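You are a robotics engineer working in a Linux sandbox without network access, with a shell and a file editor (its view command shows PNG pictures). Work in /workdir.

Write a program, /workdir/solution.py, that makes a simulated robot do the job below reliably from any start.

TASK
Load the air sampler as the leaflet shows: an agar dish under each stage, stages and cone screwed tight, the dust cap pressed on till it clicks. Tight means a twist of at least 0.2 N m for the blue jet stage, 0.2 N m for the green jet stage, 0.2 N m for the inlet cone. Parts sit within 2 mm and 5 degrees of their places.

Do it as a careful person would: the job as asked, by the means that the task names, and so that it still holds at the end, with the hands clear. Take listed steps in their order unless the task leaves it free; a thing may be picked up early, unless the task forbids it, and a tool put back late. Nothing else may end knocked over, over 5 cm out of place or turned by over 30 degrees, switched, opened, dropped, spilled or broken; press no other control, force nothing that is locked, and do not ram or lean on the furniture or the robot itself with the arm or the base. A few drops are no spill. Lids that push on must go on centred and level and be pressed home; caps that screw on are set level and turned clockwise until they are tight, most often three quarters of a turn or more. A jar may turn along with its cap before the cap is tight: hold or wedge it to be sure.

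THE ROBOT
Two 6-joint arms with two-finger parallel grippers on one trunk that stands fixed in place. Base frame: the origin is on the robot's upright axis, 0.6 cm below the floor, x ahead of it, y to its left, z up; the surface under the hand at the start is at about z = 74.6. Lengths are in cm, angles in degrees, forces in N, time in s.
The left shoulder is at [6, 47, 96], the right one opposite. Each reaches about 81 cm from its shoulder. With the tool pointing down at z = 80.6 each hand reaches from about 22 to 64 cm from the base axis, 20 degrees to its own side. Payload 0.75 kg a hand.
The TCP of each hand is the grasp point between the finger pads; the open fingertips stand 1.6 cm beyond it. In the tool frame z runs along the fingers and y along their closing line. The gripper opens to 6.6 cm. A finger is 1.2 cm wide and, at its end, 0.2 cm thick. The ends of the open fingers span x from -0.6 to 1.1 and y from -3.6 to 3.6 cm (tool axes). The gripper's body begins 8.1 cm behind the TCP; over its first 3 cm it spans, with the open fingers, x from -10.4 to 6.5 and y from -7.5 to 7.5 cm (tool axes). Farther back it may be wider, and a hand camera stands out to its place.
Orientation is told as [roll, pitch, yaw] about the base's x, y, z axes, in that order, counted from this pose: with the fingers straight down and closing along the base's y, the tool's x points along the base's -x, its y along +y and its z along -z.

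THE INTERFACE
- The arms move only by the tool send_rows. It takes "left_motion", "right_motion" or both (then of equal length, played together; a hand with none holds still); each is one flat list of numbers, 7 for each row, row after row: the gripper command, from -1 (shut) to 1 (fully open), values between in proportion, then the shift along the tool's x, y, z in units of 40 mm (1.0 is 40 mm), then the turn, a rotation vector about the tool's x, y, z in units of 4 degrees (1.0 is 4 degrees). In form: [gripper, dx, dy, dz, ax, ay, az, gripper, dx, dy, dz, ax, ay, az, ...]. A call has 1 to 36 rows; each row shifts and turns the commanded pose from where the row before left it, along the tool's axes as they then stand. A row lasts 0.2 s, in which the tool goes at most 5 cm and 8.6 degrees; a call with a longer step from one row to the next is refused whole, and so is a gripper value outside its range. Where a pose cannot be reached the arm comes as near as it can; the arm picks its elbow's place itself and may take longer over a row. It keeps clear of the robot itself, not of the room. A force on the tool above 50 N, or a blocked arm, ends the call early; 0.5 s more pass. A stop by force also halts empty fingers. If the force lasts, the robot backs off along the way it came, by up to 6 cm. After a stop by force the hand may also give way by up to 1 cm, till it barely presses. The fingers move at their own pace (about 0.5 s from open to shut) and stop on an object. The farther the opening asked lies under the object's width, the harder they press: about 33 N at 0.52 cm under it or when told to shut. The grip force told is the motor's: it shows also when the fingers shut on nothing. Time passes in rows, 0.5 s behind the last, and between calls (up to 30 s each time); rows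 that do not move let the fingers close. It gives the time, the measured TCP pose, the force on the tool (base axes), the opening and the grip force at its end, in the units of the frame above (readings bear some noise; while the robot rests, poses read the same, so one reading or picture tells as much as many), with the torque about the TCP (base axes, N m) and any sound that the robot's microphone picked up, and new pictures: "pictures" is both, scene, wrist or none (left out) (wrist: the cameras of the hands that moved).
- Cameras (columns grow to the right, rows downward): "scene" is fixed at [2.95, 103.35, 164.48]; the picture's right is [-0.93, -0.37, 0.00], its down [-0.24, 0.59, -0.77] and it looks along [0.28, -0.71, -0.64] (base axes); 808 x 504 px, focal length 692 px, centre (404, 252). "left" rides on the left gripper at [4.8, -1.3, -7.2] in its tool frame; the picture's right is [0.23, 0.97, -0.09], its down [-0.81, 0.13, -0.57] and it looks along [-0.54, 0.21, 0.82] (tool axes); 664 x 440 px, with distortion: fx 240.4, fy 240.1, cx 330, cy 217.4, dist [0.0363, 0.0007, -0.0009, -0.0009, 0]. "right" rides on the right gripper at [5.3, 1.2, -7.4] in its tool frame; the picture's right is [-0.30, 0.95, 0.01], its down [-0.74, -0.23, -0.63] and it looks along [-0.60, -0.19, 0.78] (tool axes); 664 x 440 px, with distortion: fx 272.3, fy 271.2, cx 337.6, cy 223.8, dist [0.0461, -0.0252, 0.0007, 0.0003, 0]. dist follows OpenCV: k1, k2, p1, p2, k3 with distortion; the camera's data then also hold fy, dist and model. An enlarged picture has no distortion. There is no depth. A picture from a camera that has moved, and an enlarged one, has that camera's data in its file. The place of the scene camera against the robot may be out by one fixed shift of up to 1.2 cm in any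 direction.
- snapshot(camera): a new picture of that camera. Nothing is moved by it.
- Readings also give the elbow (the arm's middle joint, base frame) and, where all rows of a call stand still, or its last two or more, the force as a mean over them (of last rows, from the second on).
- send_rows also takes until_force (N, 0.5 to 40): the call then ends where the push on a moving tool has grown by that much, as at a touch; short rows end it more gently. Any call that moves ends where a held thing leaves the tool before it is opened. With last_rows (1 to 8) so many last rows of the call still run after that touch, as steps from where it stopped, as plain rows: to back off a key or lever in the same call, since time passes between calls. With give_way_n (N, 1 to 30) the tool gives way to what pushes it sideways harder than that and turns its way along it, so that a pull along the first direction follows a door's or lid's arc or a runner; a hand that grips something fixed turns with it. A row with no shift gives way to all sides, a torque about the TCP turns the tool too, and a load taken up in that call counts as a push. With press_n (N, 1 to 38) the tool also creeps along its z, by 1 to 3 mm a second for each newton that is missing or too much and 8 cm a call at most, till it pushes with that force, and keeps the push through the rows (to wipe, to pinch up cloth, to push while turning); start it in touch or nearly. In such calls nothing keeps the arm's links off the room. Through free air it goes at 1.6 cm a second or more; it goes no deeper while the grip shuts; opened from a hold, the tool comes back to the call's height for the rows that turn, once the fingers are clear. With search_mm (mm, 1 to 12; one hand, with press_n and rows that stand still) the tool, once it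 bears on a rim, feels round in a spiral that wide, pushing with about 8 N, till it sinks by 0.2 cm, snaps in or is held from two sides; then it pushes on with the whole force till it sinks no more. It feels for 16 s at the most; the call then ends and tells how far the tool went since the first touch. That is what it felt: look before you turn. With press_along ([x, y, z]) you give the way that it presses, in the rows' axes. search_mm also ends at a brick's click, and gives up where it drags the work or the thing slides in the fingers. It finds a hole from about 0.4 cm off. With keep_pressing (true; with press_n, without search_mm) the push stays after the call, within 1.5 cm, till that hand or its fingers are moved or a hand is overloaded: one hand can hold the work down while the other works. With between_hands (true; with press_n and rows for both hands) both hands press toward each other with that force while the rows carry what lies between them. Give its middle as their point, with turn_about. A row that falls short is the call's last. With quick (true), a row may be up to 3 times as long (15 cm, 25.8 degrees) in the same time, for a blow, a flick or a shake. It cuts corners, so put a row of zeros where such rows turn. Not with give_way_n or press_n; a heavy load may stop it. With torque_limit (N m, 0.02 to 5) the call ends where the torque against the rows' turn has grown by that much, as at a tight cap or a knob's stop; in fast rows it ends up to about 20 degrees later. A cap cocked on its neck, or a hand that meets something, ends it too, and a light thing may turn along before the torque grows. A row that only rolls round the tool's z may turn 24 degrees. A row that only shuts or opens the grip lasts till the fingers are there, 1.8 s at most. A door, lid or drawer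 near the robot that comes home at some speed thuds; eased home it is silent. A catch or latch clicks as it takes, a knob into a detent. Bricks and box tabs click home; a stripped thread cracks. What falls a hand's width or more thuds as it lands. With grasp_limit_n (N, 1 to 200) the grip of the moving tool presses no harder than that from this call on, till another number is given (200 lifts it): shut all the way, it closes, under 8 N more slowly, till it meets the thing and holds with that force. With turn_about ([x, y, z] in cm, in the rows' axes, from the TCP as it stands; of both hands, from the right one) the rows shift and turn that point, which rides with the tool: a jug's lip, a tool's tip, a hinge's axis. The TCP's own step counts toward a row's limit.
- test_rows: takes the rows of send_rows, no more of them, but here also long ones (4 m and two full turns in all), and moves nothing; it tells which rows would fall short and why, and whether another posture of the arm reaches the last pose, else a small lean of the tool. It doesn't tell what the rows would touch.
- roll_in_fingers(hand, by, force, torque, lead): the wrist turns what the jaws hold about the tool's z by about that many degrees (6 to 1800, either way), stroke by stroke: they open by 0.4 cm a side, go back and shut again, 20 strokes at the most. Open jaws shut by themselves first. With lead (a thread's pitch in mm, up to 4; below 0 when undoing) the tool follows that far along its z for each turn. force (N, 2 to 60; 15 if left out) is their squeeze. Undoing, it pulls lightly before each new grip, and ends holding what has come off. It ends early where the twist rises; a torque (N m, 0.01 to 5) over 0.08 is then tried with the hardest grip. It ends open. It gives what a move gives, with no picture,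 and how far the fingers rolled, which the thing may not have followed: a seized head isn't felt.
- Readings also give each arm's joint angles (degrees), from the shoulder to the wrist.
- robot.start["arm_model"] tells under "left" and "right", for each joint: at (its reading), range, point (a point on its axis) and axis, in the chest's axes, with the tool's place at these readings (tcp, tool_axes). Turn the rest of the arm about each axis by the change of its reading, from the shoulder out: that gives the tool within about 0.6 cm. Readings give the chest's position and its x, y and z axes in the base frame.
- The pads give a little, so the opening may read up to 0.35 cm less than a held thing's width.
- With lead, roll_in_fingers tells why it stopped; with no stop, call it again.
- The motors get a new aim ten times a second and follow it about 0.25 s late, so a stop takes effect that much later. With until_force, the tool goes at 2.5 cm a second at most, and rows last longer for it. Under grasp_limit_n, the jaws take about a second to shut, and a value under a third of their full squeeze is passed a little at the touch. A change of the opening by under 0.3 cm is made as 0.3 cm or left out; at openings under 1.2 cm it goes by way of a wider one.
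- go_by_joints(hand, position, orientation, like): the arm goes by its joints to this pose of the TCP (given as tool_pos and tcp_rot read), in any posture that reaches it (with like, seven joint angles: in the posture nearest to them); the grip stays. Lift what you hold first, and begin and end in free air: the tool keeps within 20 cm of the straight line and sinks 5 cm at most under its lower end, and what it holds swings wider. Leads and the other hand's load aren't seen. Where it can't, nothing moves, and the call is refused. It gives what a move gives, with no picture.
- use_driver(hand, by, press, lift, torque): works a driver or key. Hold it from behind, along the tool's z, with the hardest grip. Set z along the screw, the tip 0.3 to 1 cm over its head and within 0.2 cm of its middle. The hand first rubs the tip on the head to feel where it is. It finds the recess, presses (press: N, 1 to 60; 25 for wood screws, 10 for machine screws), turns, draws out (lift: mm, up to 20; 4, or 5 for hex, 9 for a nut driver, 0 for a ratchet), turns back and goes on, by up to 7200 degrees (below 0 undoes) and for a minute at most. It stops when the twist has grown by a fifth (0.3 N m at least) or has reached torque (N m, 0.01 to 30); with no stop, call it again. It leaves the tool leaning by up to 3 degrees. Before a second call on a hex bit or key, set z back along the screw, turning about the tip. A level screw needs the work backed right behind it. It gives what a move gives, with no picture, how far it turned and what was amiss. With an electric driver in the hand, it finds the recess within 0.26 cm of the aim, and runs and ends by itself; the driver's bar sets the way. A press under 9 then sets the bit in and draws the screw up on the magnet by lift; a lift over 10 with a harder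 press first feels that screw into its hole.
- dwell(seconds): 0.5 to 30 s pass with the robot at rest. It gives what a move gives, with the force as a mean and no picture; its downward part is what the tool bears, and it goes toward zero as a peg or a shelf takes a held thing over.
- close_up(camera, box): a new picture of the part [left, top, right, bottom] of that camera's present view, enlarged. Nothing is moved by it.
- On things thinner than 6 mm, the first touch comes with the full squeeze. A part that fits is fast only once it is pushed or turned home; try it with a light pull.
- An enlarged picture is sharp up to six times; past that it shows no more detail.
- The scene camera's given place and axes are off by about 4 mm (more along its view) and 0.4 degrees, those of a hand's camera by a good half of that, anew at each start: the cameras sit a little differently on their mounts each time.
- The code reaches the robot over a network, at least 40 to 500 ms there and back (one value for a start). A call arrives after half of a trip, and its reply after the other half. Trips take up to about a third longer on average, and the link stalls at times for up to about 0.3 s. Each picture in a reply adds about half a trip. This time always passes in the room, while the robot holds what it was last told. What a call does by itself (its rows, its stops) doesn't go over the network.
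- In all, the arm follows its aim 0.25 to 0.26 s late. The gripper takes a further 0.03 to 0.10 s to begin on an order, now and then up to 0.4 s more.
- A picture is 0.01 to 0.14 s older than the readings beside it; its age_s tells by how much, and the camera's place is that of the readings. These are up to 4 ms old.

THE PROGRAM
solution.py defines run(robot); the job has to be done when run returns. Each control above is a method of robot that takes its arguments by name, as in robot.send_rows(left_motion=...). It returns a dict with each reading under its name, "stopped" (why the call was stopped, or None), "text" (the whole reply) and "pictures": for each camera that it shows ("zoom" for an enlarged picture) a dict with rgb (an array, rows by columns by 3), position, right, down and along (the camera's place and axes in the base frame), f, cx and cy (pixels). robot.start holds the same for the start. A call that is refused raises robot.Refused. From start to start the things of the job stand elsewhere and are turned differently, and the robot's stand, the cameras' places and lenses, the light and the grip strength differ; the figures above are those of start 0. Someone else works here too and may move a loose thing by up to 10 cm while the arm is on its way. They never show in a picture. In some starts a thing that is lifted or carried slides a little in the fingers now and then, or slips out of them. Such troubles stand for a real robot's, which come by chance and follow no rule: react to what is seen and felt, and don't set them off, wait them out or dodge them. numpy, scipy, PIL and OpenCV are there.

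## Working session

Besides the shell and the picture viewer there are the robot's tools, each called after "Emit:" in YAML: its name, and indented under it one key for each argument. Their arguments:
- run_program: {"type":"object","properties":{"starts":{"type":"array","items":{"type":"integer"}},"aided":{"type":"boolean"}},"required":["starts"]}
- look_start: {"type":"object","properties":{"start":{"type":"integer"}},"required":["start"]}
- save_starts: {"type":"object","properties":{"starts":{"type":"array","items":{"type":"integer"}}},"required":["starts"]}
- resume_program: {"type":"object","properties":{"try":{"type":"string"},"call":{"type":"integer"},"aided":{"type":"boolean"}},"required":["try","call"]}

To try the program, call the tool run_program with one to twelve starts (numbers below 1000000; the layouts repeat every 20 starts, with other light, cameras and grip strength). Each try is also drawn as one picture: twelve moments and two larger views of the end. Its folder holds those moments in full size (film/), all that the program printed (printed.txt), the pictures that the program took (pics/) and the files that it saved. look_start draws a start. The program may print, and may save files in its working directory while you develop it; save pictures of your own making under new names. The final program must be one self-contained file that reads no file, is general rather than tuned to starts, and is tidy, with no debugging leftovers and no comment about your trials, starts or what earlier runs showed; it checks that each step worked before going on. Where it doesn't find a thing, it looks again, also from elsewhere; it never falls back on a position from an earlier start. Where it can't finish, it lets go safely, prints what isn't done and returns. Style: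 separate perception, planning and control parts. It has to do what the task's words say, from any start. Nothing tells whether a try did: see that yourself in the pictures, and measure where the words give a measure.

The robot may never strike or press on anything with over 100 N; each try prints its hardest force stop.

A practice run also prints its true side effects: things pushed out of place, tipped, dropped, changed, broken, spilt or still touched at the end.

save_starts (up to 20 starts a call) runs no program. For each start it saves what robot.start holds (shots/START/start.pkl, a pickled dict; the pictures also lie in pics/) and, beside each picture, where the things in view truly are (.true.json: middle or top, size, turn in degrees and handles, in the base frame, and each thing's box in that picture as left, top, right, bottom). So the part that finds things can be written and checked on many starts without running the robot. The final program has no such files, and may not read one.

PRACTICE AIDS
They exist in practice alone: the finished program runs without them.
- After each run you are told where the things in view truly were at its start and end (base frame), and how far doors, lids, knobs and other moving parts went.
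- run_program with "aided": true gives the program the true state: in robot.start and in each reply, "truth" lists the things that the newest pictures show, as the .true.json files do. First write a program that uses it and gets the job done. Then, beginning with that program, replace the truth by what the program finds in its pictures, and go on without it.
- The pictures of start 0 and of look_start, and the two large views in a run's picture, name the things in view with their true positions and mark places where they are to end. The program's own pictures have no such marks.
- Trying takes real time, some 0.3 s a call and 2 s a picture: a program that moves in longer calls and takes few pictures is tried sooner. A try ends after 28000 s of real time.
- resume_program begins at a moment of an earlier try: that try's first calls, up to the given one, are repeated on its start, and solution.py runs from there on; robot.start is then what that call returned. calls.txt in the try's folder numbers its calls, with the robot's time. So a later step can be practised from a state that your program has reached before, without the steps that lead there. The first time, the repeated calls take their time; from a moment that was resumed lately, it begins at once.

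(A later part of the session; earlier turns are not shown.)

```bash
cd /workdir && ls -la . src dev && wc -l src/*.py dev/*.py && cat src/a_geometry.py
```

```text
.:
total 108
drwxr-xr-x  9 agent agent  4096 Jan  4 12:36 .
drwxr-xr-x 22 root  root   4096 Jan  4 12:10 ..
drwxr-xr-x  2 agent agent  4096 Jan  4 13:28 dev
drwxr-xr-x  2 agent agent  4096 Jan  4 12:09 pics
drwxr-xr-x 29 agent agent  4096 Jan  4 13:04 runs
drwxr-xr-x 22 agent agent  4096 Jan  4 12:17 shots
-rw-r--r--  1 agent agent 72886 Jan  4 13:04 solution.py
drwxr-xr-x  2 agent agent  4096 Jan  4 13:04 src
drwxr-xr-x  3 agent agent  4096 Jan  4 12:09 start0
drwxr-xr-x  2 agent agent  4096 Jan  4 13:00 view

dev:
total 108
drwxr-xr-x 2 agent agent 4096 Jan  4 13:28 .
drwxr-xr-x 9 agent agent 4096 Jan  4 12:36 ..
-rw-r--r-- 1 agent agent  802 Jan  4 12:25 an1.py
-rw-r--r-- 1 agent agent 1417 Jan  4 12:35 an2.py
-rw-r--r-- 1 agent agent 3231 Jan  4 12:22 base0.py
-rw-r--r-- 1 agent agent 6328 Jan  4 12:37 exp1.py
-rw-r--r-- 1 agent agent 1144 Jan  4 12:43 exp2.py
-rw-r--r-- 1 agent agent 2081 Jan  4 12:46 exp3.py
-rw-r--r-- 1 agent agent 2435 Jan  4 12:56 exp4.py
-rw-r--r-- 1 agent agent 2709 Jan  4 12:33 fing.py
-rw-r--r-- 1 agent agent 4033 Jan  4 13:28 hooks.py
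-rw-r--r-- 1 agent agent 1013 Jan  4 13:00 ld.py
-rwxr-xr-x 1 agent agent  129 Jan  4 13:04 mk.sh
-rw-r--r-- 1 agent agent  829 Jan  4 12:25 pl.py
-rw-r--r-- 1 agent agent  958 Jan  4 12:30 prof.py
-rw-r--r-- 1 agent agent 3109 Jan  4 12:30 prof2.py
-rw-r--r-- 1 agent agent 1524 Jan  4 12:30 prof3.py
-rw-r--r-- 1 agent agent  750 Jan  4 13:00 t_circ.py
-rw-r--r-- 1 agent agent 1459 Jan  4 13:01 t_col.py
-rw-r--r-- 1 agent agent 1208 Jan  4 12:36 t_fit.py
-rw-r--r-- 1 agent agent  934 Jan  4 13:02 t_leaf.py
-rw-r--r-- 1 agent agent 1518 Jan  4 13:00 t_leaf0.py
-rw-r--r-- 1 agent agent  683 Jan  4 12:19 tm.py
-rw-r--r-- 1 agent agent  574 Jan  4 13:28 tr.py
-rw-r--r-- 1 agent agent 7304 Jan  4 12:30 vis0.py

src:
total 84
drwxr-xr-x 2 agent agent  4096 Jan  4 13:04 .
drwxr-xr-x 9 agent agent  4096 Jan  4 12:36 ..
-rw-r--r-- 1 agent agent 15254 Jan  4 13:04 a_geometry.py
-rw-r--r-- 1 agent agent 12202 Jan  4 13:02 b_fit.py
-rw-r--r-- 1 agent agent  6894 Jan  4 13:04 c_find.py
-rw-r--r-- 1 agent agent 10583 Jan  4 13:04 d_plan.py
-rw-r--r-- 1 agent agent  7480 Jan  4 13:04 e_control.py
-rw-r--r-- 1 agent agent 16468 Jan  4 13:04 f_job.py
   356 src/a_geometry.py
   238 src/b_fit.py
   139 src/c_find.py
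   240 src/d_plan.py
   169 src/e_control.py
   363 src/f_job.py
    13 dev/an1.py
    27 dev/an2.py
    56 dev/base0.py
    81 dev/exp1.py
    18 dev/exp2.py
    28 dev/exp3.py
    44 dev/exp4.py
    40 dev/fing.py
    67 dev/hooks.py
    21 dev/ld.py
    15 dev/pl.py
    17 dev/prof.py
    45 dev/prof2.py
    22 dev/prof3.py
    15 dev/t_circ.py
    25 dev/t_col.py
    17 dev/t_fit.py
    15 dev/t_leaf.py
    24 dev/t_leaf0.py
    14 dev/tm.py
     8 dev/tr.py
   111 dev/vis0.py
  2228 total
"""Loads the air sampler: three agar dishes, two jet stages, the inlet cone and the dust cap.

Lengths are in cm and angles in degrees. The file has five parts: geometry, perception,
planning, control, and the job that ties them together.
"""
import copy
import itertools
from dataclasses import dataclass, replace

import cv2
import numpy as np
from scipy.optimize import least_squares, linear_sum_assignment
from scipy.spatial.transform import Rotation

# ======================================================================================
# Geometry: rigid motions, the arms' kinematics and the shapes of the parts
# ======================================================================================

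X, Y, Z = np.eye(3)


def unit(v):
    return v / np.linalg.norm(v, axis=-1, keepdims=True)


def turn(vector):
    """The rotation matrix of a rotation vector."""
    return cv2.Rodrigues(np.radians(np.asarray(vector, float)))[0]


def turn_vector(matrix):
    return Rotation.from_matrix(matrix).as_rotvec(degrees=True)


def angle_between(a, b):
    return np.degrees(np.arctan2(np.linalg.norm(np.cross(a, b)), a @ b))


def turn_onto(a, b):
    """The least rotation that takes direction a to direction b."""
    return turn(unit(np.cross(a, b) + 1e-12) * angle_between(a, b))


def frame(axis, toward):
    """Rows x, y, z of a frame with z along the axis and x as near to `toward` as can be."""
    x = unit(toward - axis * (toward @ axis) + 1e-9)
    return np.array([x, np.cross(axis, x), axis])


def bearing(v):
    return np.degrees(np.arctan2(v[1], v[0]))


def flat_length(v):
    return np.hypot(v[..., 0], v[..., 1])


def box_distance(excess):
    """The signed distance from a box, given by how much each point lies beyond each pair of faces."""
    return np.linalg.norm(np.maximum(excess, 0), axis=-1) + np.minimum(excess.max(-1), 0)


@dataclass(frozen=True)
class Pose:
    """The place of a tool and its axes (columns)."""
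    pos: np.ndarray
    axes: np.ndarray

    def to_world(self, points):
        return self.pos + points @ self.axes.T

    def to_tool(self, points):
        return (points - self.pos) @ self.axes

    def shifted(self, step):
        return Pose(self.pos + step, self.axes)

    def turned(self, rotation, about):
        return Pose(about + rotation @ (self.pos - about), rotation @ self.axes)

    def toward(self, other, share):
        rotation = turn(share * turn_vector(other.axes @ self.axes.T))
        return Pose(self.pos + share * (other.pos - self.pos), rotation @ self.axes)


TOOL_DOWN = np.diag([-1.0, 1.0, -1.0])
FULL_OPENING = 6.6
PINCH = np.array([0.39, 0.0, 1.6])      # midway between the fingertips, in the tool frame


def pinch_pose(point, heading, tilt):
    """Fingertips round a point, closing level, leaning from straight down toward the heading."""
    axes = turn(heading * Z) @ turn(-tilt * Y) @ TOOL_DOWN
    return Pose(point - axes @ PINCH, axes)


class Linkage:
    """An arm's six joints: waist, shoulder, elbow, forearm roll, wrist pitch and wrist roll."""
    UPPER_ARM, FOREARM, HAND, CRANK = 30.585, 30.0, 19.975, 11.227

    def __init__(self, model, chest):
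        self.shoulder = np.array(chest) + model["point"][1]
        self.sense = np.sign(model["axis"][0][2])
        self.limits = np.delete(np.array(model["range"]), 2, axis=0)
        self.twist = np.eye(3)      # how the hand is turned off its readings, in the waist's axes

    def chain(self, q):
        """The elbow, the wrist and the tool's pose at these joint angles."""
        waist = turn(self.sense * q[0] * Z)
        elbow = self.shoulder + self.UPPER_ARM * (waist @ turn((q[1] + self.CRANK) * Y))[:, 2]
        forearm = turn((q[1] + q[2]) * Y)
        wrist = elbow + self.FOREARM * waist @ forearm[:, 2]
        hand = turn(self.sense * q[3] * Z) @ turn(q[4] * Y) @ turn(self.sense * q[5] * Z)
        axes = waist @ self.twist @ forearm @ hand
        return elbow, wrist, Pose(wrist + self.HAND * axes[:, 2], axes)

    def pose(self, q):
        return self.chain(q)[2]

    def to_wrist(self, pose):
        return pose.pos - self.HAND * pose.axes[:, 2] - self.shoulder

    def spare_reach(self, pose):
        return self.UPPER_ARM + self.FOREARM - np.linalg.norm(self.to_wrist(pose))

    def correct(self, q, rotation):
        """Takes note that the hand is truly turned by this much more about the wrist."""
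        waist = turn(self.sense * q[0] * Z)
        self.twist = waist.T @ rotation @ waist @ self.twist

    def joints(self, pose):
        """The joint angles for a pose, elbow up; beyond reach, those of the stretched arm."""
        wrist = self.to_wrist(pose)
        span, a, b = np.linalg.norm(wrist), self.UPPER_ARM, self.FOREARM
        cosines = [(span ** 2 - a * a - b * b) / (2 * a * b), wrist[2] / span,
                   (span ** 2 + a * a - b * b) / (2 * a * span)]
        bend, slope, lift = np.degrees(np.arccos(np.clip(cosines, -1, 1)))
        m = (turn(bearing(wrist) * Z) @ self.twist @ turn((slope - lift + bend) * Y)).T @ pose.axes
        pitch = np.degrees(np.arccos(np.clip(m[2, 2], -1, 1)))
        return np.array([self.sense * bearing(wrist), slope - lift - self.CRANK, bend + self.CRANK,
                         self.sense * bearing(m[:, 2]), pitch, self.sense * bearing([-m[2, 0], m[2, 1]])])


@dataclass(frozen=True)
class Shape:
    """A round part of nominal size, by radii and by heights over its foot."""
    radius: float
    height: float
    grip_radius: float
    grip_height: float
    sink: float         # how far its foot ends below the top of what it sits on
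    rings: tuple        # sharp circular edges: (radius, height)
    walls: tuple        # outer walls: (lower radius, upper radius, lower height, upper height)
    solids: tuple       # what blocks the sight: (inner radius, then as for a wall)


def necked(top):
    """A drum that ends in the threaded neck with the recess for a dish."""
    ledge, floor = top - 0.8, top - 0.3
    return Shape(3.15, top, 2.8, top - 0.42, 0.8,
                 rings=((2.705, top + .01), (2.8, top - .05), (2.572, top - .13), (2.57, floor),
                        (2.81, floor - .01), (2.8, ledge), (3.115, ledge), (3.152, ledge - .05), (3.14, 0)),
                 walls=((3.148, 3.148, 0, ledge), (2.8, 2.8, ledge, top)),
                 solids=((0, 3.12, 3.12, 0, ledge), (0, 2.78, 2.78, 0, floor),
                         (2.58, 2.78, 2.78, 0, top - .14), (2.67, 2.77, 2.77, 0, top)))


SOCKET = necked(1.6)
STAGE = necked(3.5)
DISH = Shape(2.5, 1.3, 2.5, 0.78, 0.3,
             rings=((2.482, 1.26), (2.377, 1.267), (2.37, .4), (2.511, 0)),
             walls=((2.505, 2.505, 0, 1.27),),
             solids=((0, 2.5, 2.5, 0, .4), (2.38, 2.5, 2.5, 0, 1.27)))
CONE = Shape(3.15, 5.4, 1.2, 4.7, 0.8,
             rings=((1.161, 5.387), (1.205, 5.344), (.891, 5.384), (1.2, 4.21), (1.502, 4.184),
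                    (3.156, 2.572), (3.151, 0)),
             walls=((3.16, 3.16, 0, 2.57), (3.156, 1.487, 2.57, 4.19), (1.2, 1.2, 4.2, 5.35)),
             solids=((0, 3.15, 3.15, 0, 2.6), (0, 3.2, 1.48, 2.5, 4.19), (0, 1.18, 1.18, 0, 5.37)))
CAP = Shape(1.5, 1.6, 1.5, 0.85, 1.2,
            rings=((1.401, 1.588), (1.504, 1.487), (1.482, 0)),
            walls=((1.497, 1.497, 0, 1.49),),
            solids=((0, 1.49, 1.49, 0, 1.49), (0, 1.4, 1.4, 0, 1.59)))


@dataclass(frozen=True)
class Body:
    """A shape at a place: the middle of its foot, its axis and its size against the nominal one."""
    shape: Shape
    foot: np.ndarray
    axis: np.ndarray
    scale: float

    def at(self, height):
        """The point on the axis at a nominal height."""
        return self.foot + self.axis * height * self.scale

    @property
    def middle(self):
        return self.at(self.shape.height / 2)

    @property
    def top(self):
        return self.at(self.shape.height)

    @property
    def grip_point(self):
        return self.at(self.shape.grip_height)

    @property
    def radius(self):
        return self.shape.radius * self.scale

    def shifted(self, step):
        return replace(self, foot=self.foot + step)

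    def seat_for(self, shape):
        """Another shape as it sits when it is home on this one."""
        return replace(self, shape=shape, foot=self.at(self.shape.height - shape.sink))

    def in_tool(self, pose):
        return replace(self, foot=pose.to_tool(self.foot), axis=self.axis @ pose.axes)

    def in_world(self, pose):
        return replace(self, foot=pose.to_world(self.foot), axis=pose.axes @ self.axis)

    def distance(self, points):
        """How far points are from the upright column under the body's top."""
        return box_distance(np.c_[flat_length(points - self.middle) - self.radius, points[:, 2] - self.top[2]])

    def contains(self, points, skin=0.03):
        d = (points - self.foot) / self.scale
        z = d @ self.axis
        r = np.sqrt(np.maximum((d * d).sum(-1) - z * z, 0))
        hit = np.zeros(z.shape, bool)
        for inner, r0, r1, z0, z1 in self.shape.solids:
            outer = r0 + (r1 - r0) * (z - z0) / (z1 - z0)
            hit |= (z > z0 + skin) & (z < z1 - skin) & (r < outer - skin) & (r >= inner + skin * (inner > 0))
        return hit

    def outline(self, eye, spacing):
        """Points and tangents of the sharp edges, and of the walls' contours as seen from the eye."""
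        axes = frame(self.axis, eye - self.foot)
        out, _, up = axes @ (eye - self.foot) / self.scale
        points, tangents = [], []
        for r, z in self.shape.rings:
            t = np.linspace(-np.pi, np.pi, int(2 * np.pi * r / spacing), endpoint=False)
            points.append(np.c_[r * np.cos(t), r * np.sin(t), np.full_like(t, z)])
            tangents.append(np.c_[-np.sin(t), np.cos(t), np.zeros_like(t)])
        for (r0, r1, z0, z1), side in itertools.product(self.shape.walls, (1, -1)):
            cos = (r0 + (r1 - r0) * (up - z0) / (z1 - z0)) / out
            if abs(cos) < 1:
                spoke = np.array([cos, side * np.sqrt(1 - cos * cos), 0])
                low, high = r0 * spoke + z0 * Z, r1 * spoke + z1 * Z
                count = max(2, int(1.5 * np.linalg.norm(high - low) / spacing))
                points.append(low + (np.arange(count)[:, None] + .5) / count * (high - low))
                tangents.append(np.tile(unit(high - low), (count, 1)))
        return self.foot + self.scale * np.vstack(points) @ axes, np.vstack(tangents) @ axes


@dataclass(frozen=True)
class Fingers:
    """The two wedge-shaped fingers of a tool."""
    pose: Pose
    opening: float
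    TIP_BACK, TIP_FRONT, TIP_THICKNESS = -0.1, 0.885, 0.19
    BACK_SLOPE, FRONT_SLOPE, INNER_SLOPE, OUTER_SLOPE = -0.355, 0.205, 0.097, 0.432

    def contains(self, points, skin=0.1):
        x, y, z = np.moveaxis(self.pose.to_tool(points), -1, 0)
        rise, out = PINCH[2] - z, np.abs(y) - self.opening / 2
        return ((rise > -skin) & (rise < 7)
                & (x > self.TIP_BACK + self.BACK_SLOPE * rise - skin)
                & (x < self.TIP_FRONT + self.FRONT_SLOPE * rise + skin)
                & (out > self.INNER_SLOPE * rise - skin)
                & (out < self.TIP_THICKNESS + self.OUTER_SLOPE * rise + skin))

    def outline(self):
        """Points and tangents of the edges near the tips that the hand's own camera sees."""
        points, tangents = [], []
        back = np.array([self.TIP_BACK, self.opening / 2, PINCH[2]])
        front = np.array([self.TIP_FRONT, self.opening / 2, PINCH[2]])
        edges = [(back, front - back), (back, 2 * np.array([self.BACK_SLOPE, self.INNER_SLOPE, -1])),
                 (front + self.TIP_THICKNESS * Y, 2 * np.array([self.FRONT_SLOPE, self.OUTER_SLOPE, -1]))]
        for (start, run_along), side in itertools.product(edges, (1, -1)):
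            points.append((start + np.linspace(.12, .88, 14)[:, None] * run_along) * [1, side, 1])
            tangents.append(np.tile(unit(run_along) * [1, side, 1], (14, 1)))
        return self.pose.to_world(np.vstack(points)), np.vstack(tangents) @ self.pose.axes.T



@dataclass(frozen=True)
class Sampler:
    """The clamped housing under the socket; its heading points away from its display."""
    socket: Body
    heading: float
    HEIGHT, HALF_DEPTH, HALF_WIDTH = 6.0, 5.5, 7.5
    # the housing, its clamps and their feet, and its lead: the middle and the half size of each
    BLOCKS = (((0, 0, -6), (5.5, 7.5, 6)), ((0, 0, -6), (1.4, 9.3, 4.5)), ((0, 0, -6), (1.5, 10.5, 1)),
              ((7, -4, -6), (2.8, 1.2, 2.5)))

    def distance(self, points):
        local = (points - self.socket.foot) @ turn(self.heading * Z) / self.socket.scale
        return self.socket.scale * np.min([box_distance(np.abs(local - at) - half) for at, half in self.BLOCKS], 0)

    def top_edges(self):
        corners = np.array([(1, 1, 0), (1, -1, 0), (-1, -1, 0), (-1, 1, 0)]) * [self.HALF_DEPTH, self.HALF_WIDTH, 0]
        corners = self.socket.foot + self.socket.scale * corners @ turn(self.heading * Z).T
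        sides = np.roll(corners, 1, axis=0) - corners
        points = corners + np.linspace(0.1, 0.9, 12)[:, None, None] * sides
        return points.reshape(-1, 3), np.tile(unit(sides), (12, 1))


@dataclass(frozen=True)
class Leaflet:
    """The leaning board, by the middle of its lower edge, the way it faces away from us, and its size."""
    foot: np.ndarray
    heading: float
    scale: float
    WIDTH, HEIGHT, LEAN = 40.0, 28.3, 30.0
    COLUMNS = np.linspace(-19.4, 19.4, 5)
    ROWS = np.array([25.3, 17.05, 8.8, 0.7])

    @property
    def axes(self):
        """Rows: to the right, up the board, and out of its face."""
        return (turn(self.heading * Z) @ turn(self.LEAN * Y) @ np.array([-Y, Z, -X]).T).T

    def panel(self, number):
        """Where a numbered panel shows its new part, across and up the board."""
        row, column = divmod(number - 1, 4)
        return np.array([self.COLUMNS[column:column + 2].mean(), self.ROWS[row] - 3.9])

    def at(self, spots):
        return self.foot + self.scale * spots @ self.axes[:2]

    def outline(self, spacing):
        """Points and tangents of the board's edges and of the lines between its panels."""
        left, right = -self.WIDTH / 2, self.WIDTH / 2
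        lines = [[(left, v), (right, v)] for v in (0, *self.ROWS[:3], self.HEIGHT)]
        lines += [[(u, 0), (u, self.HEIGHT)] for u in (left, right)]
        lines += [[(u, self.ROWS[2 if u else 3]), (u, self.ROWS[0])] for u in self.COLUMNS[1:4]]
        points, tangents = [], []
        for start, end in self.at(np.array(lines)):
            points.append(np.linspace(start, end, 3 + int(np.linalg.norm(end - start) / spacing))[1:-1])
            tangents.append(np.tile(unit(end - start), (len(points[-1]), 1)))
        return np.vstack(points), np.vstack(tangents)

    def distance(self, points):
        across, up, out = self.axes @ (points - self.foot).T
        return box_distance(np.c_[abs(across) - self.scale * self.WIDTH / 2, up - self.scale * self.HEIGHT, out])

    def hides(self, point, eye):
        start, end = (np.array([eye, point]) - self.foot) @ self.axes.T / self.scale
        return end[2] < 0 and abs(start[0] + (end - start)[0] * start[2] / (start - end)[2]) < self.WIDTH / 2
```

```bash
cd /workdir && cat src/b_fit.py
```

```text
# ======================================================================================
# Perception: cameras, edge fitting, and finding the things on the bench
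# ======================================================================================

@dataclass(frozen=True)
class Camera:
    eye: np.ndarray
    axes: np.ndarray        # rows: right, down, along
    focal: np.ndarray
    centre: np.ndarray
    size: np.ndarray        # columns, rows

    @staticmethod
    def of(picture):
        u, _, vt = np.linalg.svd(np.array([picture["right"], picture["down"], picture["along"]], float))
        return Camera(np.array(picture["position"], float), u @ vt,
                      np.array([picture["f"], picture.get("fy", picture["f"])], float),
                      np.array([picture["cx"], picture["cy"]]) - 0.5, np.array(picture["rgb"].shape[1::-1]))

    def in_tool(self, pose):
        return replace(self, eye=pose.to_tool(self.eye), axes=self.axes @ pose.axes)

    def in_world(self, pose):
        return replace(self, eye=pose.to_world(self.eye), axes=self.axes @ pose.axes.T)

    def depth(self, points):
        return (points - self.eye) @ self.axes[2]

    def pixels_per_cm(self, point):
        return self.focal[0] / self.depth(point)

    def project(self, points):
        d = (points - self.eye) @ self.axes.T
        return d[..., :2] / np.maximum(d[..., 2:], 0.01) * self.focal + self.centre

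    def project_edges(self, points, tangents):
        """The pixels of edge points and the edges' normals there."""
        pixels = self.project(points)
        along = unit(self.project(points + 0.01 * tangents) - pixels + 1e-12)
        return pixels, np.stack([-along[..., 1], along[..., 0]], -1)

    def shows(self, points, border=0):
        pixels = self.project(points)
        return ((pixels >= border) & (pixels <= self.size - 1 - border)).all(-1)

    def on_level(self, pixel, height):
        """Where a pixel's line of sight meets a level plane."""
        ray = np.r_[(pixel - self.centre) / self.focal, 1] @ self.axes
        return self.eye + ray * (height - self.eye[2]) / min(ray[2], -1e-3)

    def box_round(self, point, radius):
        """The box of the picture that holds a ball, or None if its middle is out of view."""
        if self.depth(point) < 2 or not self.shows(point):
            return None
        right, down, _ = frame(unit(point - self.eye), self.axes[0])
        t = np.linspace(0, 2 * np.pi, 16)[:, None]
        rim = self.project(point + radius * (np.cos(t) * right + np.sin(t) * down))
        low, high = np.maximum(rim.min(0), 0), np.minimum(rim.max(0), self.size)
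        extent = self.size * np.clip(((high - low) / self.size).max(), 1 / 7, 1)
        corner = np.clip((low + high - extent) / 2, 0, self.size - extent)
        return [int(round(v)) for v in (*corner, *(corner + extent))]


class View:
    """An undistorted picture with its camera, and its edges sorted by direction."""
    DIRECTIONS = 12

    def __init__(self, rgb, camera):
        self.rgb, self.camera = rgb, camera
        self.smooth = cv2.GaussianBlur(16 * np.sqrt(rgb.astype(np.float32) + 12), (0, 0), 1.0)
        gx, gy = cv2.Sobel(self.smooth, -1, 1, 0), cv2.Sobel(self.smooth, -1, 0, 1)
        xx, yy, xy = (gx * gx).sum(2), (gy * gy).sum(2), (gx * gy).sum(2)
        angle = 0.5 * np.arctan2(2 * xy, xx - yy)
        strength = np.sqrt(0.5 * (xx + yy + np.hypot(xx - yy, 2 * xy)))
        self.grain = max(np.percentile(strength[rgb.min(2) < 250], 35), 1.5)
        dx, dy = ((8 * strength * f(angle)).astype(np.int16) for f in (np.cos, np.sin))
        edge = cv2.Canny(dx, dy, 8 * 3 * self.grain, 8 * 6 * self.grain, L2gradient=True) > 0
        n = self.DIRECTIONS
        slot = angle / np.pi * n
        blank = [~(edge & (np.abs((slot - k + n / 2) % n - n / 2) < 1.2)) for k in range(n)]
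        self.gaps = np.array([cv2.distanceTransform(b.astype(np.uint8), cv2.DIST_L2, 3) for b in blank])
        self.gaps[:, [0, -1], :] = self.gaps[:, :, [0, -1]] = 30

    def gap_to_edge(self, pixels, normals):
        """How many pixels lie between each pixel and the nearest edge with that normal."""
        slot = np.round(np.arctan2(normals[..., 1], normals[..., 0]) / np.pi * self.DIRECTIONS).astype(int)
        at = np.clip(pixels + 0.5, 0, self.camera.size - 1).astype(int)
        return self.gaps[slot % self.DIRECTIONS, at[..., 1], at[..., 0]]

    def step_to_edge(self, pixels, normals, reach):
        """The signed step along each normal to the likeliest edge, and a weight from 0 to 1."""
        t = np.arange(-reach - 1, reach + 1.01, 0.5)
        at = (pixels[:, None] + normals[:, None] * t[:, None]).astype(np.float32)
        strip = cv2.remap(self.smooth, at[..., 0], at[..., 1], cv2.INTER_CUBIC, borderMode=cv2.BORDER_REPLICATE)
        slope = 8 * np.linalg.norm(strip[:, 2:] - strip[:, :-2], axis=2) / self.grain
        t, before, peak, after = t[2:-2], slope[:, :-2], slope[:, 1:-1], slope[:, 2:]
        merit = ((peak >= before) & (peak > after) & (peak > 2)) * np.sqrt(np.minimum(peak, 12))
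        best = (merit * np.exp(-2 * (t / reach) ** 2)).argmax(1)
        pick = np.arange(len(best)), best
        fine = 0.25 * (after - before)[pick] / np.maximum((2 * peak - before - after)[pick], 1e-6)
        return t[best] + np.clip(fine, -.25, .25), (merit[pick] > 0) * np.minimum(peak[pick] / 6, 1)


@dataclass(frozen=True)
class Doubt:
    """How far a guess may be out: across the line of sight, along it, and in tilt."""
    across: float
    along: float
    tilt: float

    @property
    def spread(self):
        return np.array([self.across, self.across, self.along, self.tilt, self.tilt])


@dataclass(frozen=True)
class Match:
    body: Body
    quality: float      # the share of the outline in sight that lies on edges of the picture


class Sketch:
    """A body's visible outline in a picture, and how it moves with three shifts and two tilts."""
    SIGHT_STEPS = np.r_[np.geomspace(0.04, 1.0, 20), np.arange(1.15, 9, 0.15)]

    def __init__(self, camera, body, blockers, spacing):
        points, tangents = body.outline(camera.eye, spacing)
        sight = points[:, None] + unit(camera.eye - points)[:, None] * self.SIGHT_STEPS[:, None]
        facing = ~body.contains(sight).any(1)
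        seen = facing & camera.shows(points, 3)
        for blocker in blockers:
            seen &= ~blocker.contains(sight).any(1)
        self.share_seen = seen.sum() / max(facing.sum(), 1)
        keep = seen if seen.sum() >= 10 else np.ones_like(seen)
        points, tangents = points[keep], tangents[keep]
        self.body, self.pivot = body, points.mean(0)
        look = unit(self.pivot - camera.eye)
        self.shifts, self.hinges = frame(look, body.axis), frame(body.axis, look)[:2]
        self.pixels, self.normals = camera.project_edges(points, tangents)
        moves = list(self.shifts) + [np.radians(1) * np.cross(h, points - self.pivot) for h in self.hinges]
        self.slopes = np.array([(camera.project(points + 0.01 * m) - self.pixels) / 0.01 for m in moves])

    def moved(self, step):
        rotation = turn(step[3:] @ self.hinges)
        foot = self.pivot + rotation @ (self.body.foot - self.pivot) + step[:3] @ self.shifts
        return replace(self.body, foot=foot, axis=rotation @ self.body.axis)

    def step_to(self, other):
        return np.r_[self.shifts @ (other.middle - self.body.middle),
                     np.degrees(self.hinges @ np.cross(self.body.axis, other.axis))]

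    def score(self, view, steps, tolerance):
        gaps = view.gap_to_edge(self.pixels + np.tensordot(steps, self.slopes, 1), self.normals)
        return (1 / (1 + (gaps / max(tolerance * view.camera.pixels_per_cm(self.pivot), 1)) ** 2)).mean(1)


def rough_places(view, guess, doubt, blockers, count):
    """The best few distinct shifts of the guess, from a search over a grid."""
    sketch = Sketch(view.camera, guess, blockers, 0.45)
    pitch = max(0.12, doubt.across / 22)
    side = np.arange(-round(doubt.across / pitch), round(doubt.across / pitch) + 1) * pitch
    layers = int(round(doubt.along / (0.04 * view.camera.depth(guess.middle))))
    depths = np.arange(-layers, layers + 1) * doubt.along / (layers + 0.5)
    steps = np.stack(np.meshgrid(side, side, depths, [0], [0]), -1).reshape(-1, 5)
    scores = sketch.score(view, steps, 0.13)
    places = []
    while len(places) < count and scores.max() > 0:
        best = steps[scores.argmax()]
        places.append(sketch.moved(best))
        scores[flat_length(steps - best) < 0.3] = 0
    return places


def close_in(view, body, guess, doubt, blockers):
    """Narrows a rough place down by a random search that shrinks round its best samples."""
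    random = np.random.default_rng(0)
    depth = view.camera.depth(body.middle)
    spread = np.diag(np.minimum(doubt.spread * 0.6, [.15, .15, .025 * depth, 90, 90]) ** 2)
    for tolerances in ((.12, .1), (.08, .06, .05, .04)):
        sketch, best = Sketch(view.camera, body, blockers, 0.3), np.zeros(5)
        for tolerance in tolerances:
            steps = np.vstack([best, random.multivariate_normal(best, spread, 500)])
            stray = np.maximum(np.abs(steps - sketch.step_to(guess)) / doubt.spread - 1, 0)
            elite = steps[np.argsort(0.1 * (stray ** 2).sum(1) - sketch.score(view, steps, tolerance))[:20]]
            best = elite[0]
            spread = (elite - best).T @ (elite - best) / 24 + np.diag([.01, .01, .02, .1, .1]) ** 2
        body = sketch.moved(best)
    return body


def polish(view, body, guess, doubt, blockers):
    """Lays the outline on the nearest edges by robust least squares."""
    density = view.camera.pixels_per_cm(body.middle)
    prior = np.diag((4 / doubt.spread) ** 2)
    for tolerances in ((.06, .05), (.04, .03, .03)):
        sketch, step = Sketch(view.camera, body, blockers, 0.12), np.zeros(5)
        slopes = (sketch.slopes * sketch.normals).sum(-1).T
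        for tolerance in tolerances:
            pixels = sketch.pixels + np.tensordot(step, sketch.slopes, 1)
            miss, trust = view.step_to_edge(pixels, sketch.normals, max(2.5, round(2 * tolerance * density)))
            miss = miss + slopes @ step
            for _ in range(4):
                weight = trust / (1 + ((miss - slopes @ step) / max(tolerance * density, .7)) ** 2) ** 2
                step = np.linalg.solve(slopes.T @ (slopes * weight[:, None]) + prior,
                                       slopes.T @ (weight * miss) + prior @ sketch.step_to(guess))
        body = sketch.moved(step)
    gaps = view.gap_to_edge(sketch.pixels + np.tensordot(step, sketch.slopes, 1), sketch.normals)
    return Match(body, np.mean(gaps < max(0.045 * density, 1.5)) * min(1.0, sketch.share_seen / 0.35))


def fit_body(view, guess, doubt, blockers=()):
    """The place near a guess where the body's outline lies best on the picture's edges."""
    best = Match(guess, 0.0)
    for rough in rough_places(view, guess, doubt, blockers, 4):
        match = polish(view, close_in(view, rough, guess, doubt, blockers), guess, doubt, blockers)
        best = max(best, match, key=lambda m: m.quality)
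        if best.quality > 0.9:
            break
    return best


def fit_fingers(view, fingers):
    """The shift that lays the fingers' outline on the picture's edges, and the share that fits."""
    points, tangents = fingers.outline()
    _, normals = view.camera.project_edges(points, tangents)
    shift = np.zeros(3)
    for reach, tolerance in ((0.8, 4.0), (0.12, 1.5)):
        side = np.linspace(-reach, reach, 17)
        shifts = shift + np.stack(np.meshgrid(side, side, side), -1).reshape(-1, 3)
        gaps = view.gap_to_edge(view.camera.project(points + shifts[:, None]), normals)
        shift = shifts[(1 / (1 + (gaps / tolerance) ** 2)).mean(1).argmax()]
    pixels = view.camera.project(points + shift)
    miss, trust = view.step_to_edge(pixels, normals, 5)
    fit = least_squares(lambda s: trust * (((view.camera.project(points + s) - pixels) * normals).sum(1) - miss),
                        shift, loss="soft_l1")
    return fit.x, np.mean(view.gap_to_edge(view.camera.project(points + fit.x), normals) < 3)
```

```bash
cd /workdir && cat src/c_find.py
```

```text
@dataclass(frozen=True)
class Kind:
    """What tells a part from the others, and how hard it is gripped."""
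    shape: Shape
    hue: float
    chroma: float
    grip_force: float


PARTS = {"red agar dish": Kind(DISH, -4, 1.1, 9), "brown agar dish": Kind(DISH, 15, 0.47, 9),
         "yellow agar dish": Kind(DISH, 43, 1.15, 9), "blue jet stage": Kind(STAGE, -150, 0.95, 16),
         "green jet stage": Kind(STAGE, 142, 0.8, 16), "inlet cone": Kind(CONE, 0, 0, 25),
         "dust cap": Kind(CAP, 24, 1.4, 12)}


def tint_at(view, points, grey):
    """The colour at some points against a grey, as a complex number: its angle is the hue."""
    columns, rows = np.clip(view.camera.project(points) + 0.5, 0, view.camera.size - 1).astype(int).T
    return np.median(view.rgb[rows, columns], axis=0) / grey @ np.exp(2j * np.pi * np.arange(3) / 3)


def disc(radius):
    """Points spread evenly over a disc in the plane."""
    k = np.arange(80)
    return radius * np.sqrt(k / 80)[:, None] * np.c_[np.cos(2.4 * k), np.sin(2.4 * k)]


def tint_of(view, body, grey):
    face = body.at(0.4 if body.shape is DISH else body.shape.height - 0.2)
    return tint_at(view, face + disc(0.65 * body.radius) @ frame(body.axis, X)[:2], grey)


def tint_mismatch(tint, kind):
    if kind.chroma == 0:
        return (abs(tint) / 0.1) ** 2
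    miss = np.log(tint / kind.chroma * np.exp(-1j * np.radians(kind.hue)) + 1e-6)
    return (miss.real / 0.3) ** 2 + (miss.imag / np.hypot(0.14, 0.08 / max(abs(tint), 0.2))) ** 2


def assign(names, samples):
    """Gives each name the index of the sample (a shape and a tint) that suits it, if one does."""
    worst = 25.0
    costs = np.full((len(names), len(samples)), worst)
    for (row, name), (column, (shape, tint)) in itertools.product(enumerate(names), enumerate(samples)):
        if shape is PARTS[name].shape:
            costs[row, column] = min(tint_mismatch(tint, PARTS[name]), worst)
    return {names[row]: column for row, column in zip(*linear_sum_assignment(costs)) if costs[row, column] < worst}


def rectify(view, camera):
    """The picture as another camera at the same place would show it."""
    pixels = np.stack(np.meshgrid(*map(np.arange, camera.size)), -1)
    rays = np.dstack([(pixels - camera.centre) / camera.focal, np.ones(pixels.shape[:2])]) @ camera.axes
    source = view.camera.project(camera.eye + rays).astype(np.float32)
    return View(cv2.remap(view.rgb, source, None, cv2.INTER_CUBIC, borderValue=(255, 255, 255)), camera)


def find_circles(view, middle, reach):
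    """The middles of level circles near a point, as they would lie at its height; the clearest first."""
    density, border = 7, 40
    eye, side = view.camera.eye, int(2 * reach * density)
    above = Camera(eye, np.diag([1.0, -1, -1]), np.full(2, density * (eye - middle)[2]),
                   side / 2 + border + density * (eye - middle)[:2] * [1, -1], np.full(2, side + 2 * border))
    nearness = 1 / (1 + (rectify(view, above).gaps / 1.3) ** 2)
    score = np.zeros((side, side), np.float32)
    for radius in np.arange(6, border - 2, 0.7):
        total = np.zeros_like(score)
        for k in range(2 * View.DIRECTIONS):
            angle = np.pi * k / View.DIRECTIONS
            left, top = (border + int(round(radius * f(angle))) for f in (np.cos, np.sin))
            total += nearness[k % View.DIRECTIONS, top:top + side, left:left + side]
        score = np.maximum(score, total / (2 * View.DIRECTIONS))
    circles = []
    while score.max() > 0.62 and len(circles) < 14:
        pixel = cv2.minMaxLoc(score)[3]
        circles.append(above.on_level(np.array(pixel) + border, middle[2]))
        cv2.circle(score, pixel, int(3.2 * density), 0, -1)
    return circles


def identify(view, middle, scale, blockers):
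    """The upright body that best explains a circle; the size in the picture tells its distance."""
    best = None
    for shape, circle_height in ((DISH, 1.0), (STAGE, 3.0), (CAP, 1.4), (CONE, 3.8), (SOCKET, 1.4)):
        rise = circle_height + Sampler.HEIGHT * (shape is SOCKET)
        circle = view.camera.on_level(view.camera.project(middle), middle[2] + rise)
        match = fit_body(view, Body(shape, circle - circle_height * Z, Z, scale), Doubt(1.8, 7, 4), blockers)
        best = match if best is None or match.quality > best.quality else best
    return best


def fit_housing(view, socket):
    """The sampler round a socket, turned so that its top edges lie on those of the picture."""
    def score(sampler):
        points, tangents = sampler.top_edges()
        gaps = view.gap_to_edge(*view.camera.project_edges(points, tangents))
        return np.mean(1 / (1 + (gaps / (0.3 * view.camera.pixels_per_cm(socket.foot))) ** 2))

    return max((Sampler(socket, heading) for heading in range(-90, 90)), key=score)


def find_leaflet(view, table):
    """The leaflet whose lines lie best on the picture's edges, and the share of them that does."""
    camera, random, ranked = view.camera, np.random.default_rng(0), []
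    places = np.stack(np.meshgrid(np.arange(50, 90), np.arange(-45, 45), [table]), -1).reshape(-1, 3)
    for heading, scale in itertools.product(range(-24, 25, 4), (0.93, 1.0, 1.07, 1.14)):
        points, tangents = Leaflet(np.zeros(3), heading, scale).outline(5)
        gaps = view.gap_to_edge(*camera.project_edges(places[:, None] + points, tangents))
        scores = (1 / (1 + (gaps / 4) ** 2)).mean(1)
        ranked.append((scores.max(), *places[scores.argmax()], heading, scale))

    def score(values, tolerance):
        points, tangents = Leaflet(values[:3], *values[3:]).outline(2)
        return np.mean(1 / (1 + (view.gap_to_edge(*camera.project_edges(points, tangents)) / tolerance) ** 2))

    def refine(values):
        for spread in np.geomspace(1.5, 0.1, 6):
            tries = values + random.normal(size=(40, 5)) * spread * [.6, .6, .5, 2.5, .02]
            values = max([values, *tries], key=lambda v: score(v, 1.5 + 2 * spread))
        return values

    best = max((refine(np.array(row[1:])) for row in sorted(ranked)[-3:]), key=lambda v: score(v, 2))
    return Leaflet(best[:3], *best[3:]), score(best, 2)


def read_leaflet(view, leaflet):
    """The parts in the order of the leaflet's panels, or None if a panel can't be made out."""
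    panels = {2: DISH, 3: STAGE, 4: DISH, 5: STAGE, 6: DISH}
    paper = leaflet.at(np.vstack([leaflet.panel(n) + (-3, 0) + disc(0.7) for n in panels]))
    columns, rows = np.clip(view.camera.project(paper), 0, view.camera.size - 1).astype(int).T
    grey = 0.38 * np.median(view.rgb[rows, columns], axis=0)
    samples = [(shape, tint_at(view, leaflet.at(leaflet.panel(n) + disc(1) * (1, 0.35)), grey))
               for n, shape in panels.items()]
    found = assign(list(PARTS), samples)
    if len(found) == len(panels):
        return [*sorted(found, key=found.get), "inlet cone", "dust cap"]
    return None
```

```bash
cd /workdir && cat src/d_plan.py
```

```text
# ======================================================================================
# Planning: what is known of the bench, and poses and paths that keep clear of it
# ======================================================================================

@dataclass(eq=False)
class Thing:
    """A loose round thing on the bench."""
    body: Body
    tint: complex


class Bench:
    """What the cameras have shown so far."""

    def __init__(self):
        self.table, self.scale = 74.6, 1.0      # nominal until they are measured
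        self.things = []
        self.stack = []                         # the socket and the parts on it, from the bottom up
        self.sampler = self.leaflet = None

    @property
    def base(self):
        """The body that the next part goes onto."""
        return [body for body in self.stack if body.shape is not DISH][-1]

    def shift_stack(self, step):
        self.stack = [body.shifted(step) for body in self.stack]
        self.sampler = replace(self.sampler, socket=self.stack[0])

    def note(self, body, tint):
        """Enters a sighting. Glare only pales a colour, so the strongest tint of a thing is kept."""
        for thing in self.things:
            if thing.body.shape is body.shape and flat_length(thing.body.foot - body.foot) < 3:
                thing.body, thing.tint = body, max(thing.tint, tint, key=abs)
                return thing
        self.things.append(Thing(body, tint))
        return self.things[-1]

    def named(self, names):
        found = assign(names, [(thing.body.shape, thing.tint) for thing in self.things])
        return {name: self.things[index] for name, index in found.items()}

    def without(self, thing):
        bench = copy.copy(self)
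        bench.things = [other for other in self.things if other is not thing]
        return bench

    def after_mounting(self, thing):
        bench = self.without(thing)
        bench.stack = [*self.stack, self.base.seat_for(thing.body.shape)]
        return bench

    def distance(self, points):
        """How far each point is from everything but the bench top."""
        obstacles = [thing.body for thing in self.things] + self.stack + [self.sampler, self.leaflet]
        return np.min([np.full(len(points), 99.0)] + [o.distance(points) for o in obstacles if o], axis=0)


@dataclass(frozen=True)
class Grasp:
    arm: "Arm"
    heading: float
    tilt: float
    cost: float = 0.0

    def at(self, point):
        return pinch_pose(point, self.heading, self.tilt)


def hand_hull():
    """Points on the open fingers and on the gripper's body, in the tool's frame."""
    f = Fingers
    fingers = [(x, side * (FULL_OPENING / 2 + out), PINCH[2] - rise)
               for rise in np.arange(0, 9.5, 1.0) for side in (1, -1)
               for x in (f.TIP_BACK + f.BACK_SLOPE * rise, f.TIP_FRONT + f.FRONT_SLOPE * rise)
               for out in (f.INNER_SLOPE * rise, f.TIP_THICKNESS + f.OUTER_SLOPE * rise)]
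    rail = itertools.product((-4, 0, 4), np.linspace(-7.5, 7.5, 7), (-8.1, -11.1))
    camera = itertools.product((4, 6.5), (-3, 0, 3), (-7, -11.1))
    bracket = itertools.product((-7, -10.4, -14), (-3.5, 0, 3.5), (-8.1, -13))
    motor = itertools.product((-5, 0, 5), (-4, 0, 4), (-14, -17, -20))
    return np.array([*fingers, *rail, *camera, *bracket, *motor])


HAND_HULL = hand_hull()
TILTS = (12, 18, 24, 28, 32, 36, 40, 44, 48)
SIDE_STEP, BACK_STEP = 7.5, 2.5         # where a loaded hand stands off the stack to see it


def room_for(bench, linkage, q, load=None):
    """The least gap between an arm with its load and the things on the bench."""
    elbow, wrist, pose = linkage.chain(q)
    room = min(bench.distance(pose.to_world(HAND_HULL)).min(), bench.distance(np.linspace(elbow, wrist, 8)).min() - 4)
    if load:
        load = load.in_world(pose)
        room = min(room, bench.distance(load.foot + disc(load.radius) @ frame(load.axis, X)[:2]).min())
    return room


def strain(linkage, pose):
    """How awkward a pose is for an arm; infinite if it is out of reach or near a singular posture."""
    q, spare = linkage.joints(pose), linkage.spare_reach(pose)
    within = (q > linkage.limits[:, 0] + 4).all() and (q < linkage.limits[:, 1] - 4).all()
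    if spare < 0.9 or not within or q[4] < 14 or abs(q[3]) > 110:
        return np.inf
    return 2 / spare + (25 / q[4]) ** 2 + (q[3] / 70) ** 2 + (q[5] / 150) ** 2


def within_reach(linkage, pose):
    return pose.shifted(unit(linkage.to_wrist(pose)) * min(linkage.spare_reach(pose) - 0.6, 0))


def straight_path(linkage, start, goal, pace):
    turned = np.linalg.norm(turn_vector(goal.axes @ start.axes.T))
    count = 1 + int(max(np.linalg.norm(goal.pos - start.pos), turned / 3) / pace)
    return [linkage.joints(start.toward(goal, (k + 1) / count)) for k in range(count)]


def route(bench, arm, goal):
    """Joint angles that lead up, over and down to a pose, no higher than is needed to pass clear."""
    linkage, start = arm.linkage, arm.pose
    lowest = max(min(start.pos[2], goal.pos[2]), bench.table + 5 + (arm.load.shape.grip_height if arm.load else 0))
    for level in np.arange(lowest, max(lowest, bench.table + 34) + 1, 1.5):
        up, down = (within_reach(linkage, p.shifted(max(level - p.pos[2], 0) * Z)) for p in (start, goal))
        first, last = linkage.joints(up), linkage.joints(down)
        over = np.linspace(first, last, 2 + int((np.abs(last - first) / [3, 3, 5, 6, 6, 7]).max()))
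        if all(room_for(bench, linkage, q, arm.load) > 2 and linkage.pose(q).pos[2] > lowest - 1 for q in over):
            break
    return [*straight_path(linkage, start, up, 1.5), *over[1:], *straight_path(linkage, down, goal, 1.5)]


def park_pose(arm):
    heading = 20 * np.sign(arm.linkage.shoulder[1])
    return pinch_pose(arm.linkage.shoulder + turn(heading * Z) @ [29, 0, 6], heading, 0)


def vantage(bench, arm, point, distance, swing=0):
    """A pose in which the camera sees a point from as steeply above as it can, clear of the fingers."""
    sight = arm.mounted_camera.eye + distance * turn(-15 * Y) @ Z
    for rise, tilt in itertools.product((0, 5, 10), range(0, 50, 5)):
        axes = pinch_pose(point, arm.bearing_of(point) + swing, tilt).axes
        pose = Pose(point - axes @ sight + rise * Z, axes)
        if strain(arm.linkage, pose) < 3 and room_for(bench, arm.linkage, arm.linkage.joints(pose)) > 3:
            return pose
    return None


def reading_pose(arm, point):
    """A pose in which the camera sees the leaflet over a point of the bench between the fingers."""
    eye = point + [-46, 0, 35]
    squint = bearing(arm.mounted_camera.in_world(pinch_pose(eye, 0, 12)).axes[2])
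    axes = pinch_pose(eye, -squint, 12).axes
    return within_reach(arm.linkage, Pose(eye - axes @ arm.mounted_camera.eye, axes))


def carrying_pose(load, grasp, foot):
    """The pose, near to the grasp's, that holds a load upright with its foot at a point."""
    pose = grasp.at(foot)
    pose = pose.turned(turn_onto(load.in_world(pose).axis, Z), foot)
    return pose.shifted(foot - load.in_world(pose).foot)


def cheapest(options):
    return min((option for option in options if option and option.cost < np.inf), key=lambda o: o.cost, default=None)


def grasp_at_tilt(bench, arm, body, tilt):
    """The best heading for a hand that comes down on a body from above with this tilt."""
    def option(swing):
        grasp = Grasp(arm, arm.bearing_of(body.foot) + swing, tilt)
        pose = grasp.at(body.grip_point)
        cost = max(strain(arm.linkage, pose), strain(arm.linkage, pose.shifted(5 * Z)))
        if cost == np.inf:
            return None
        room = room_for(bench, arm.linkage, arm.linkage.joints(pose))
        return replace(grasp, cost=cost + ((tilt - 24) / 12) ** 2 + 3 / min(room, 2.5) ** 2) if room > 0.3 else None

    return cheapest(map(option, range(-130, 131, 10)))


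def mounting_cost(bench, arm, shape, tilt):
    seat = bench.base.seat_for(shape)
    grasp = Grasp(arm, arm.bearing_of(seat.foot), tilt)
    return strain(arm.linkage, grasp.at(seat.grip_point + turn(grasp.heading * Z) @ [1, 0, 4]))


def mounting_grasp(bench, arms, body):
    """The best grasp by which one arm can both take a body and put it on the stack."""
    options = []
    for arm, tilt in itertools.product(arms, TILTS):
        extra = mounting_cost(bench, arm, body.shape, tilt)
        grasp = grasp_at_tilt(bench, arm, body, tilt) if extra < np.inf and tilt <= 40 else None
        options.append(grasp and replace(grasp, cost=grasp.cost + extra))
    return cheapest(options)


@dataclass(frozen=True)
class Relay:
    """A way to set a body down where it can be taken for mounting."""
    take: Grasp
    put: Grasp
    foot: np.ndarray
    cost: float


def plan_relay(bench, later, arms, body):
    """Plans a relay on the bench as it is now, for mounting on the bench as it will be later."""
    takes = [grasp_at_tilt(bench, arm, body, tilt) for arm, tilt in itertools.product(arms, (0, *TILTS))]
    takes = sorted(filter(None, takes), key=lambda take: take.cost)[:4]
    spots = np.stack(np.meshgrid(np.arange(28, 54, 3), np.arange(-33, 34, 3), [bench.table]), -1).reshape(-1, 3)
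    room = bench.distance(spots + Z)
    order = np.argsort(flat_length(spots - body.foot) / 40 + flat_length(spots - [34, 0, 0]) / 8 - np.minimum(room, 9))
    options = []
    for spot in spots[order][room[order] > 5.5][:14]:
        there = Body(body.shape, spot, Z, body.scale)
        onward = mounting_grasp(later, arms, there)
        for take in takes if onward else ():
            put = grasp_at_tilt(bench, take.arm, there, take.tilt)
            options.append(put and Relay(take, put, spot, take.cost + put.cost + onward.cost))
    return cheapest(options)


@dataclass(frozen=True)
class Stroke:
    """A grasp on a part of the stack, and how far the hand can turn clockwise from it."""
    grasp: Grasp
    sweep: float
    cost: float


def plan_stroke(bench, arms, body):
    options = []
    for arm, tilt, sweep in itertools.product(arms, TILTS, (40, 60, 80, 100)):
        headings = arm.bearing_of(body.foot) + np.linspace(0.5, -0.5, 5) * sweep
        poses = [pinch_pose(body.grip_point + rise * Z, heading, tilt) for heading in headings for rise in (0, 3)]
        cost = max(strain(arm.linkage, pose) for pose in poses) + tilt / 12 + 200 / sweep
        if cost < np.inf and min(room_for(bench, arm.linkage, arm.linkage.joints(pose)) for pose in poses) > 1:
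            options.append(Stroke(Grasp(arm, headings[0], tilt), sweep, cost))
    return cheapest(options)
```

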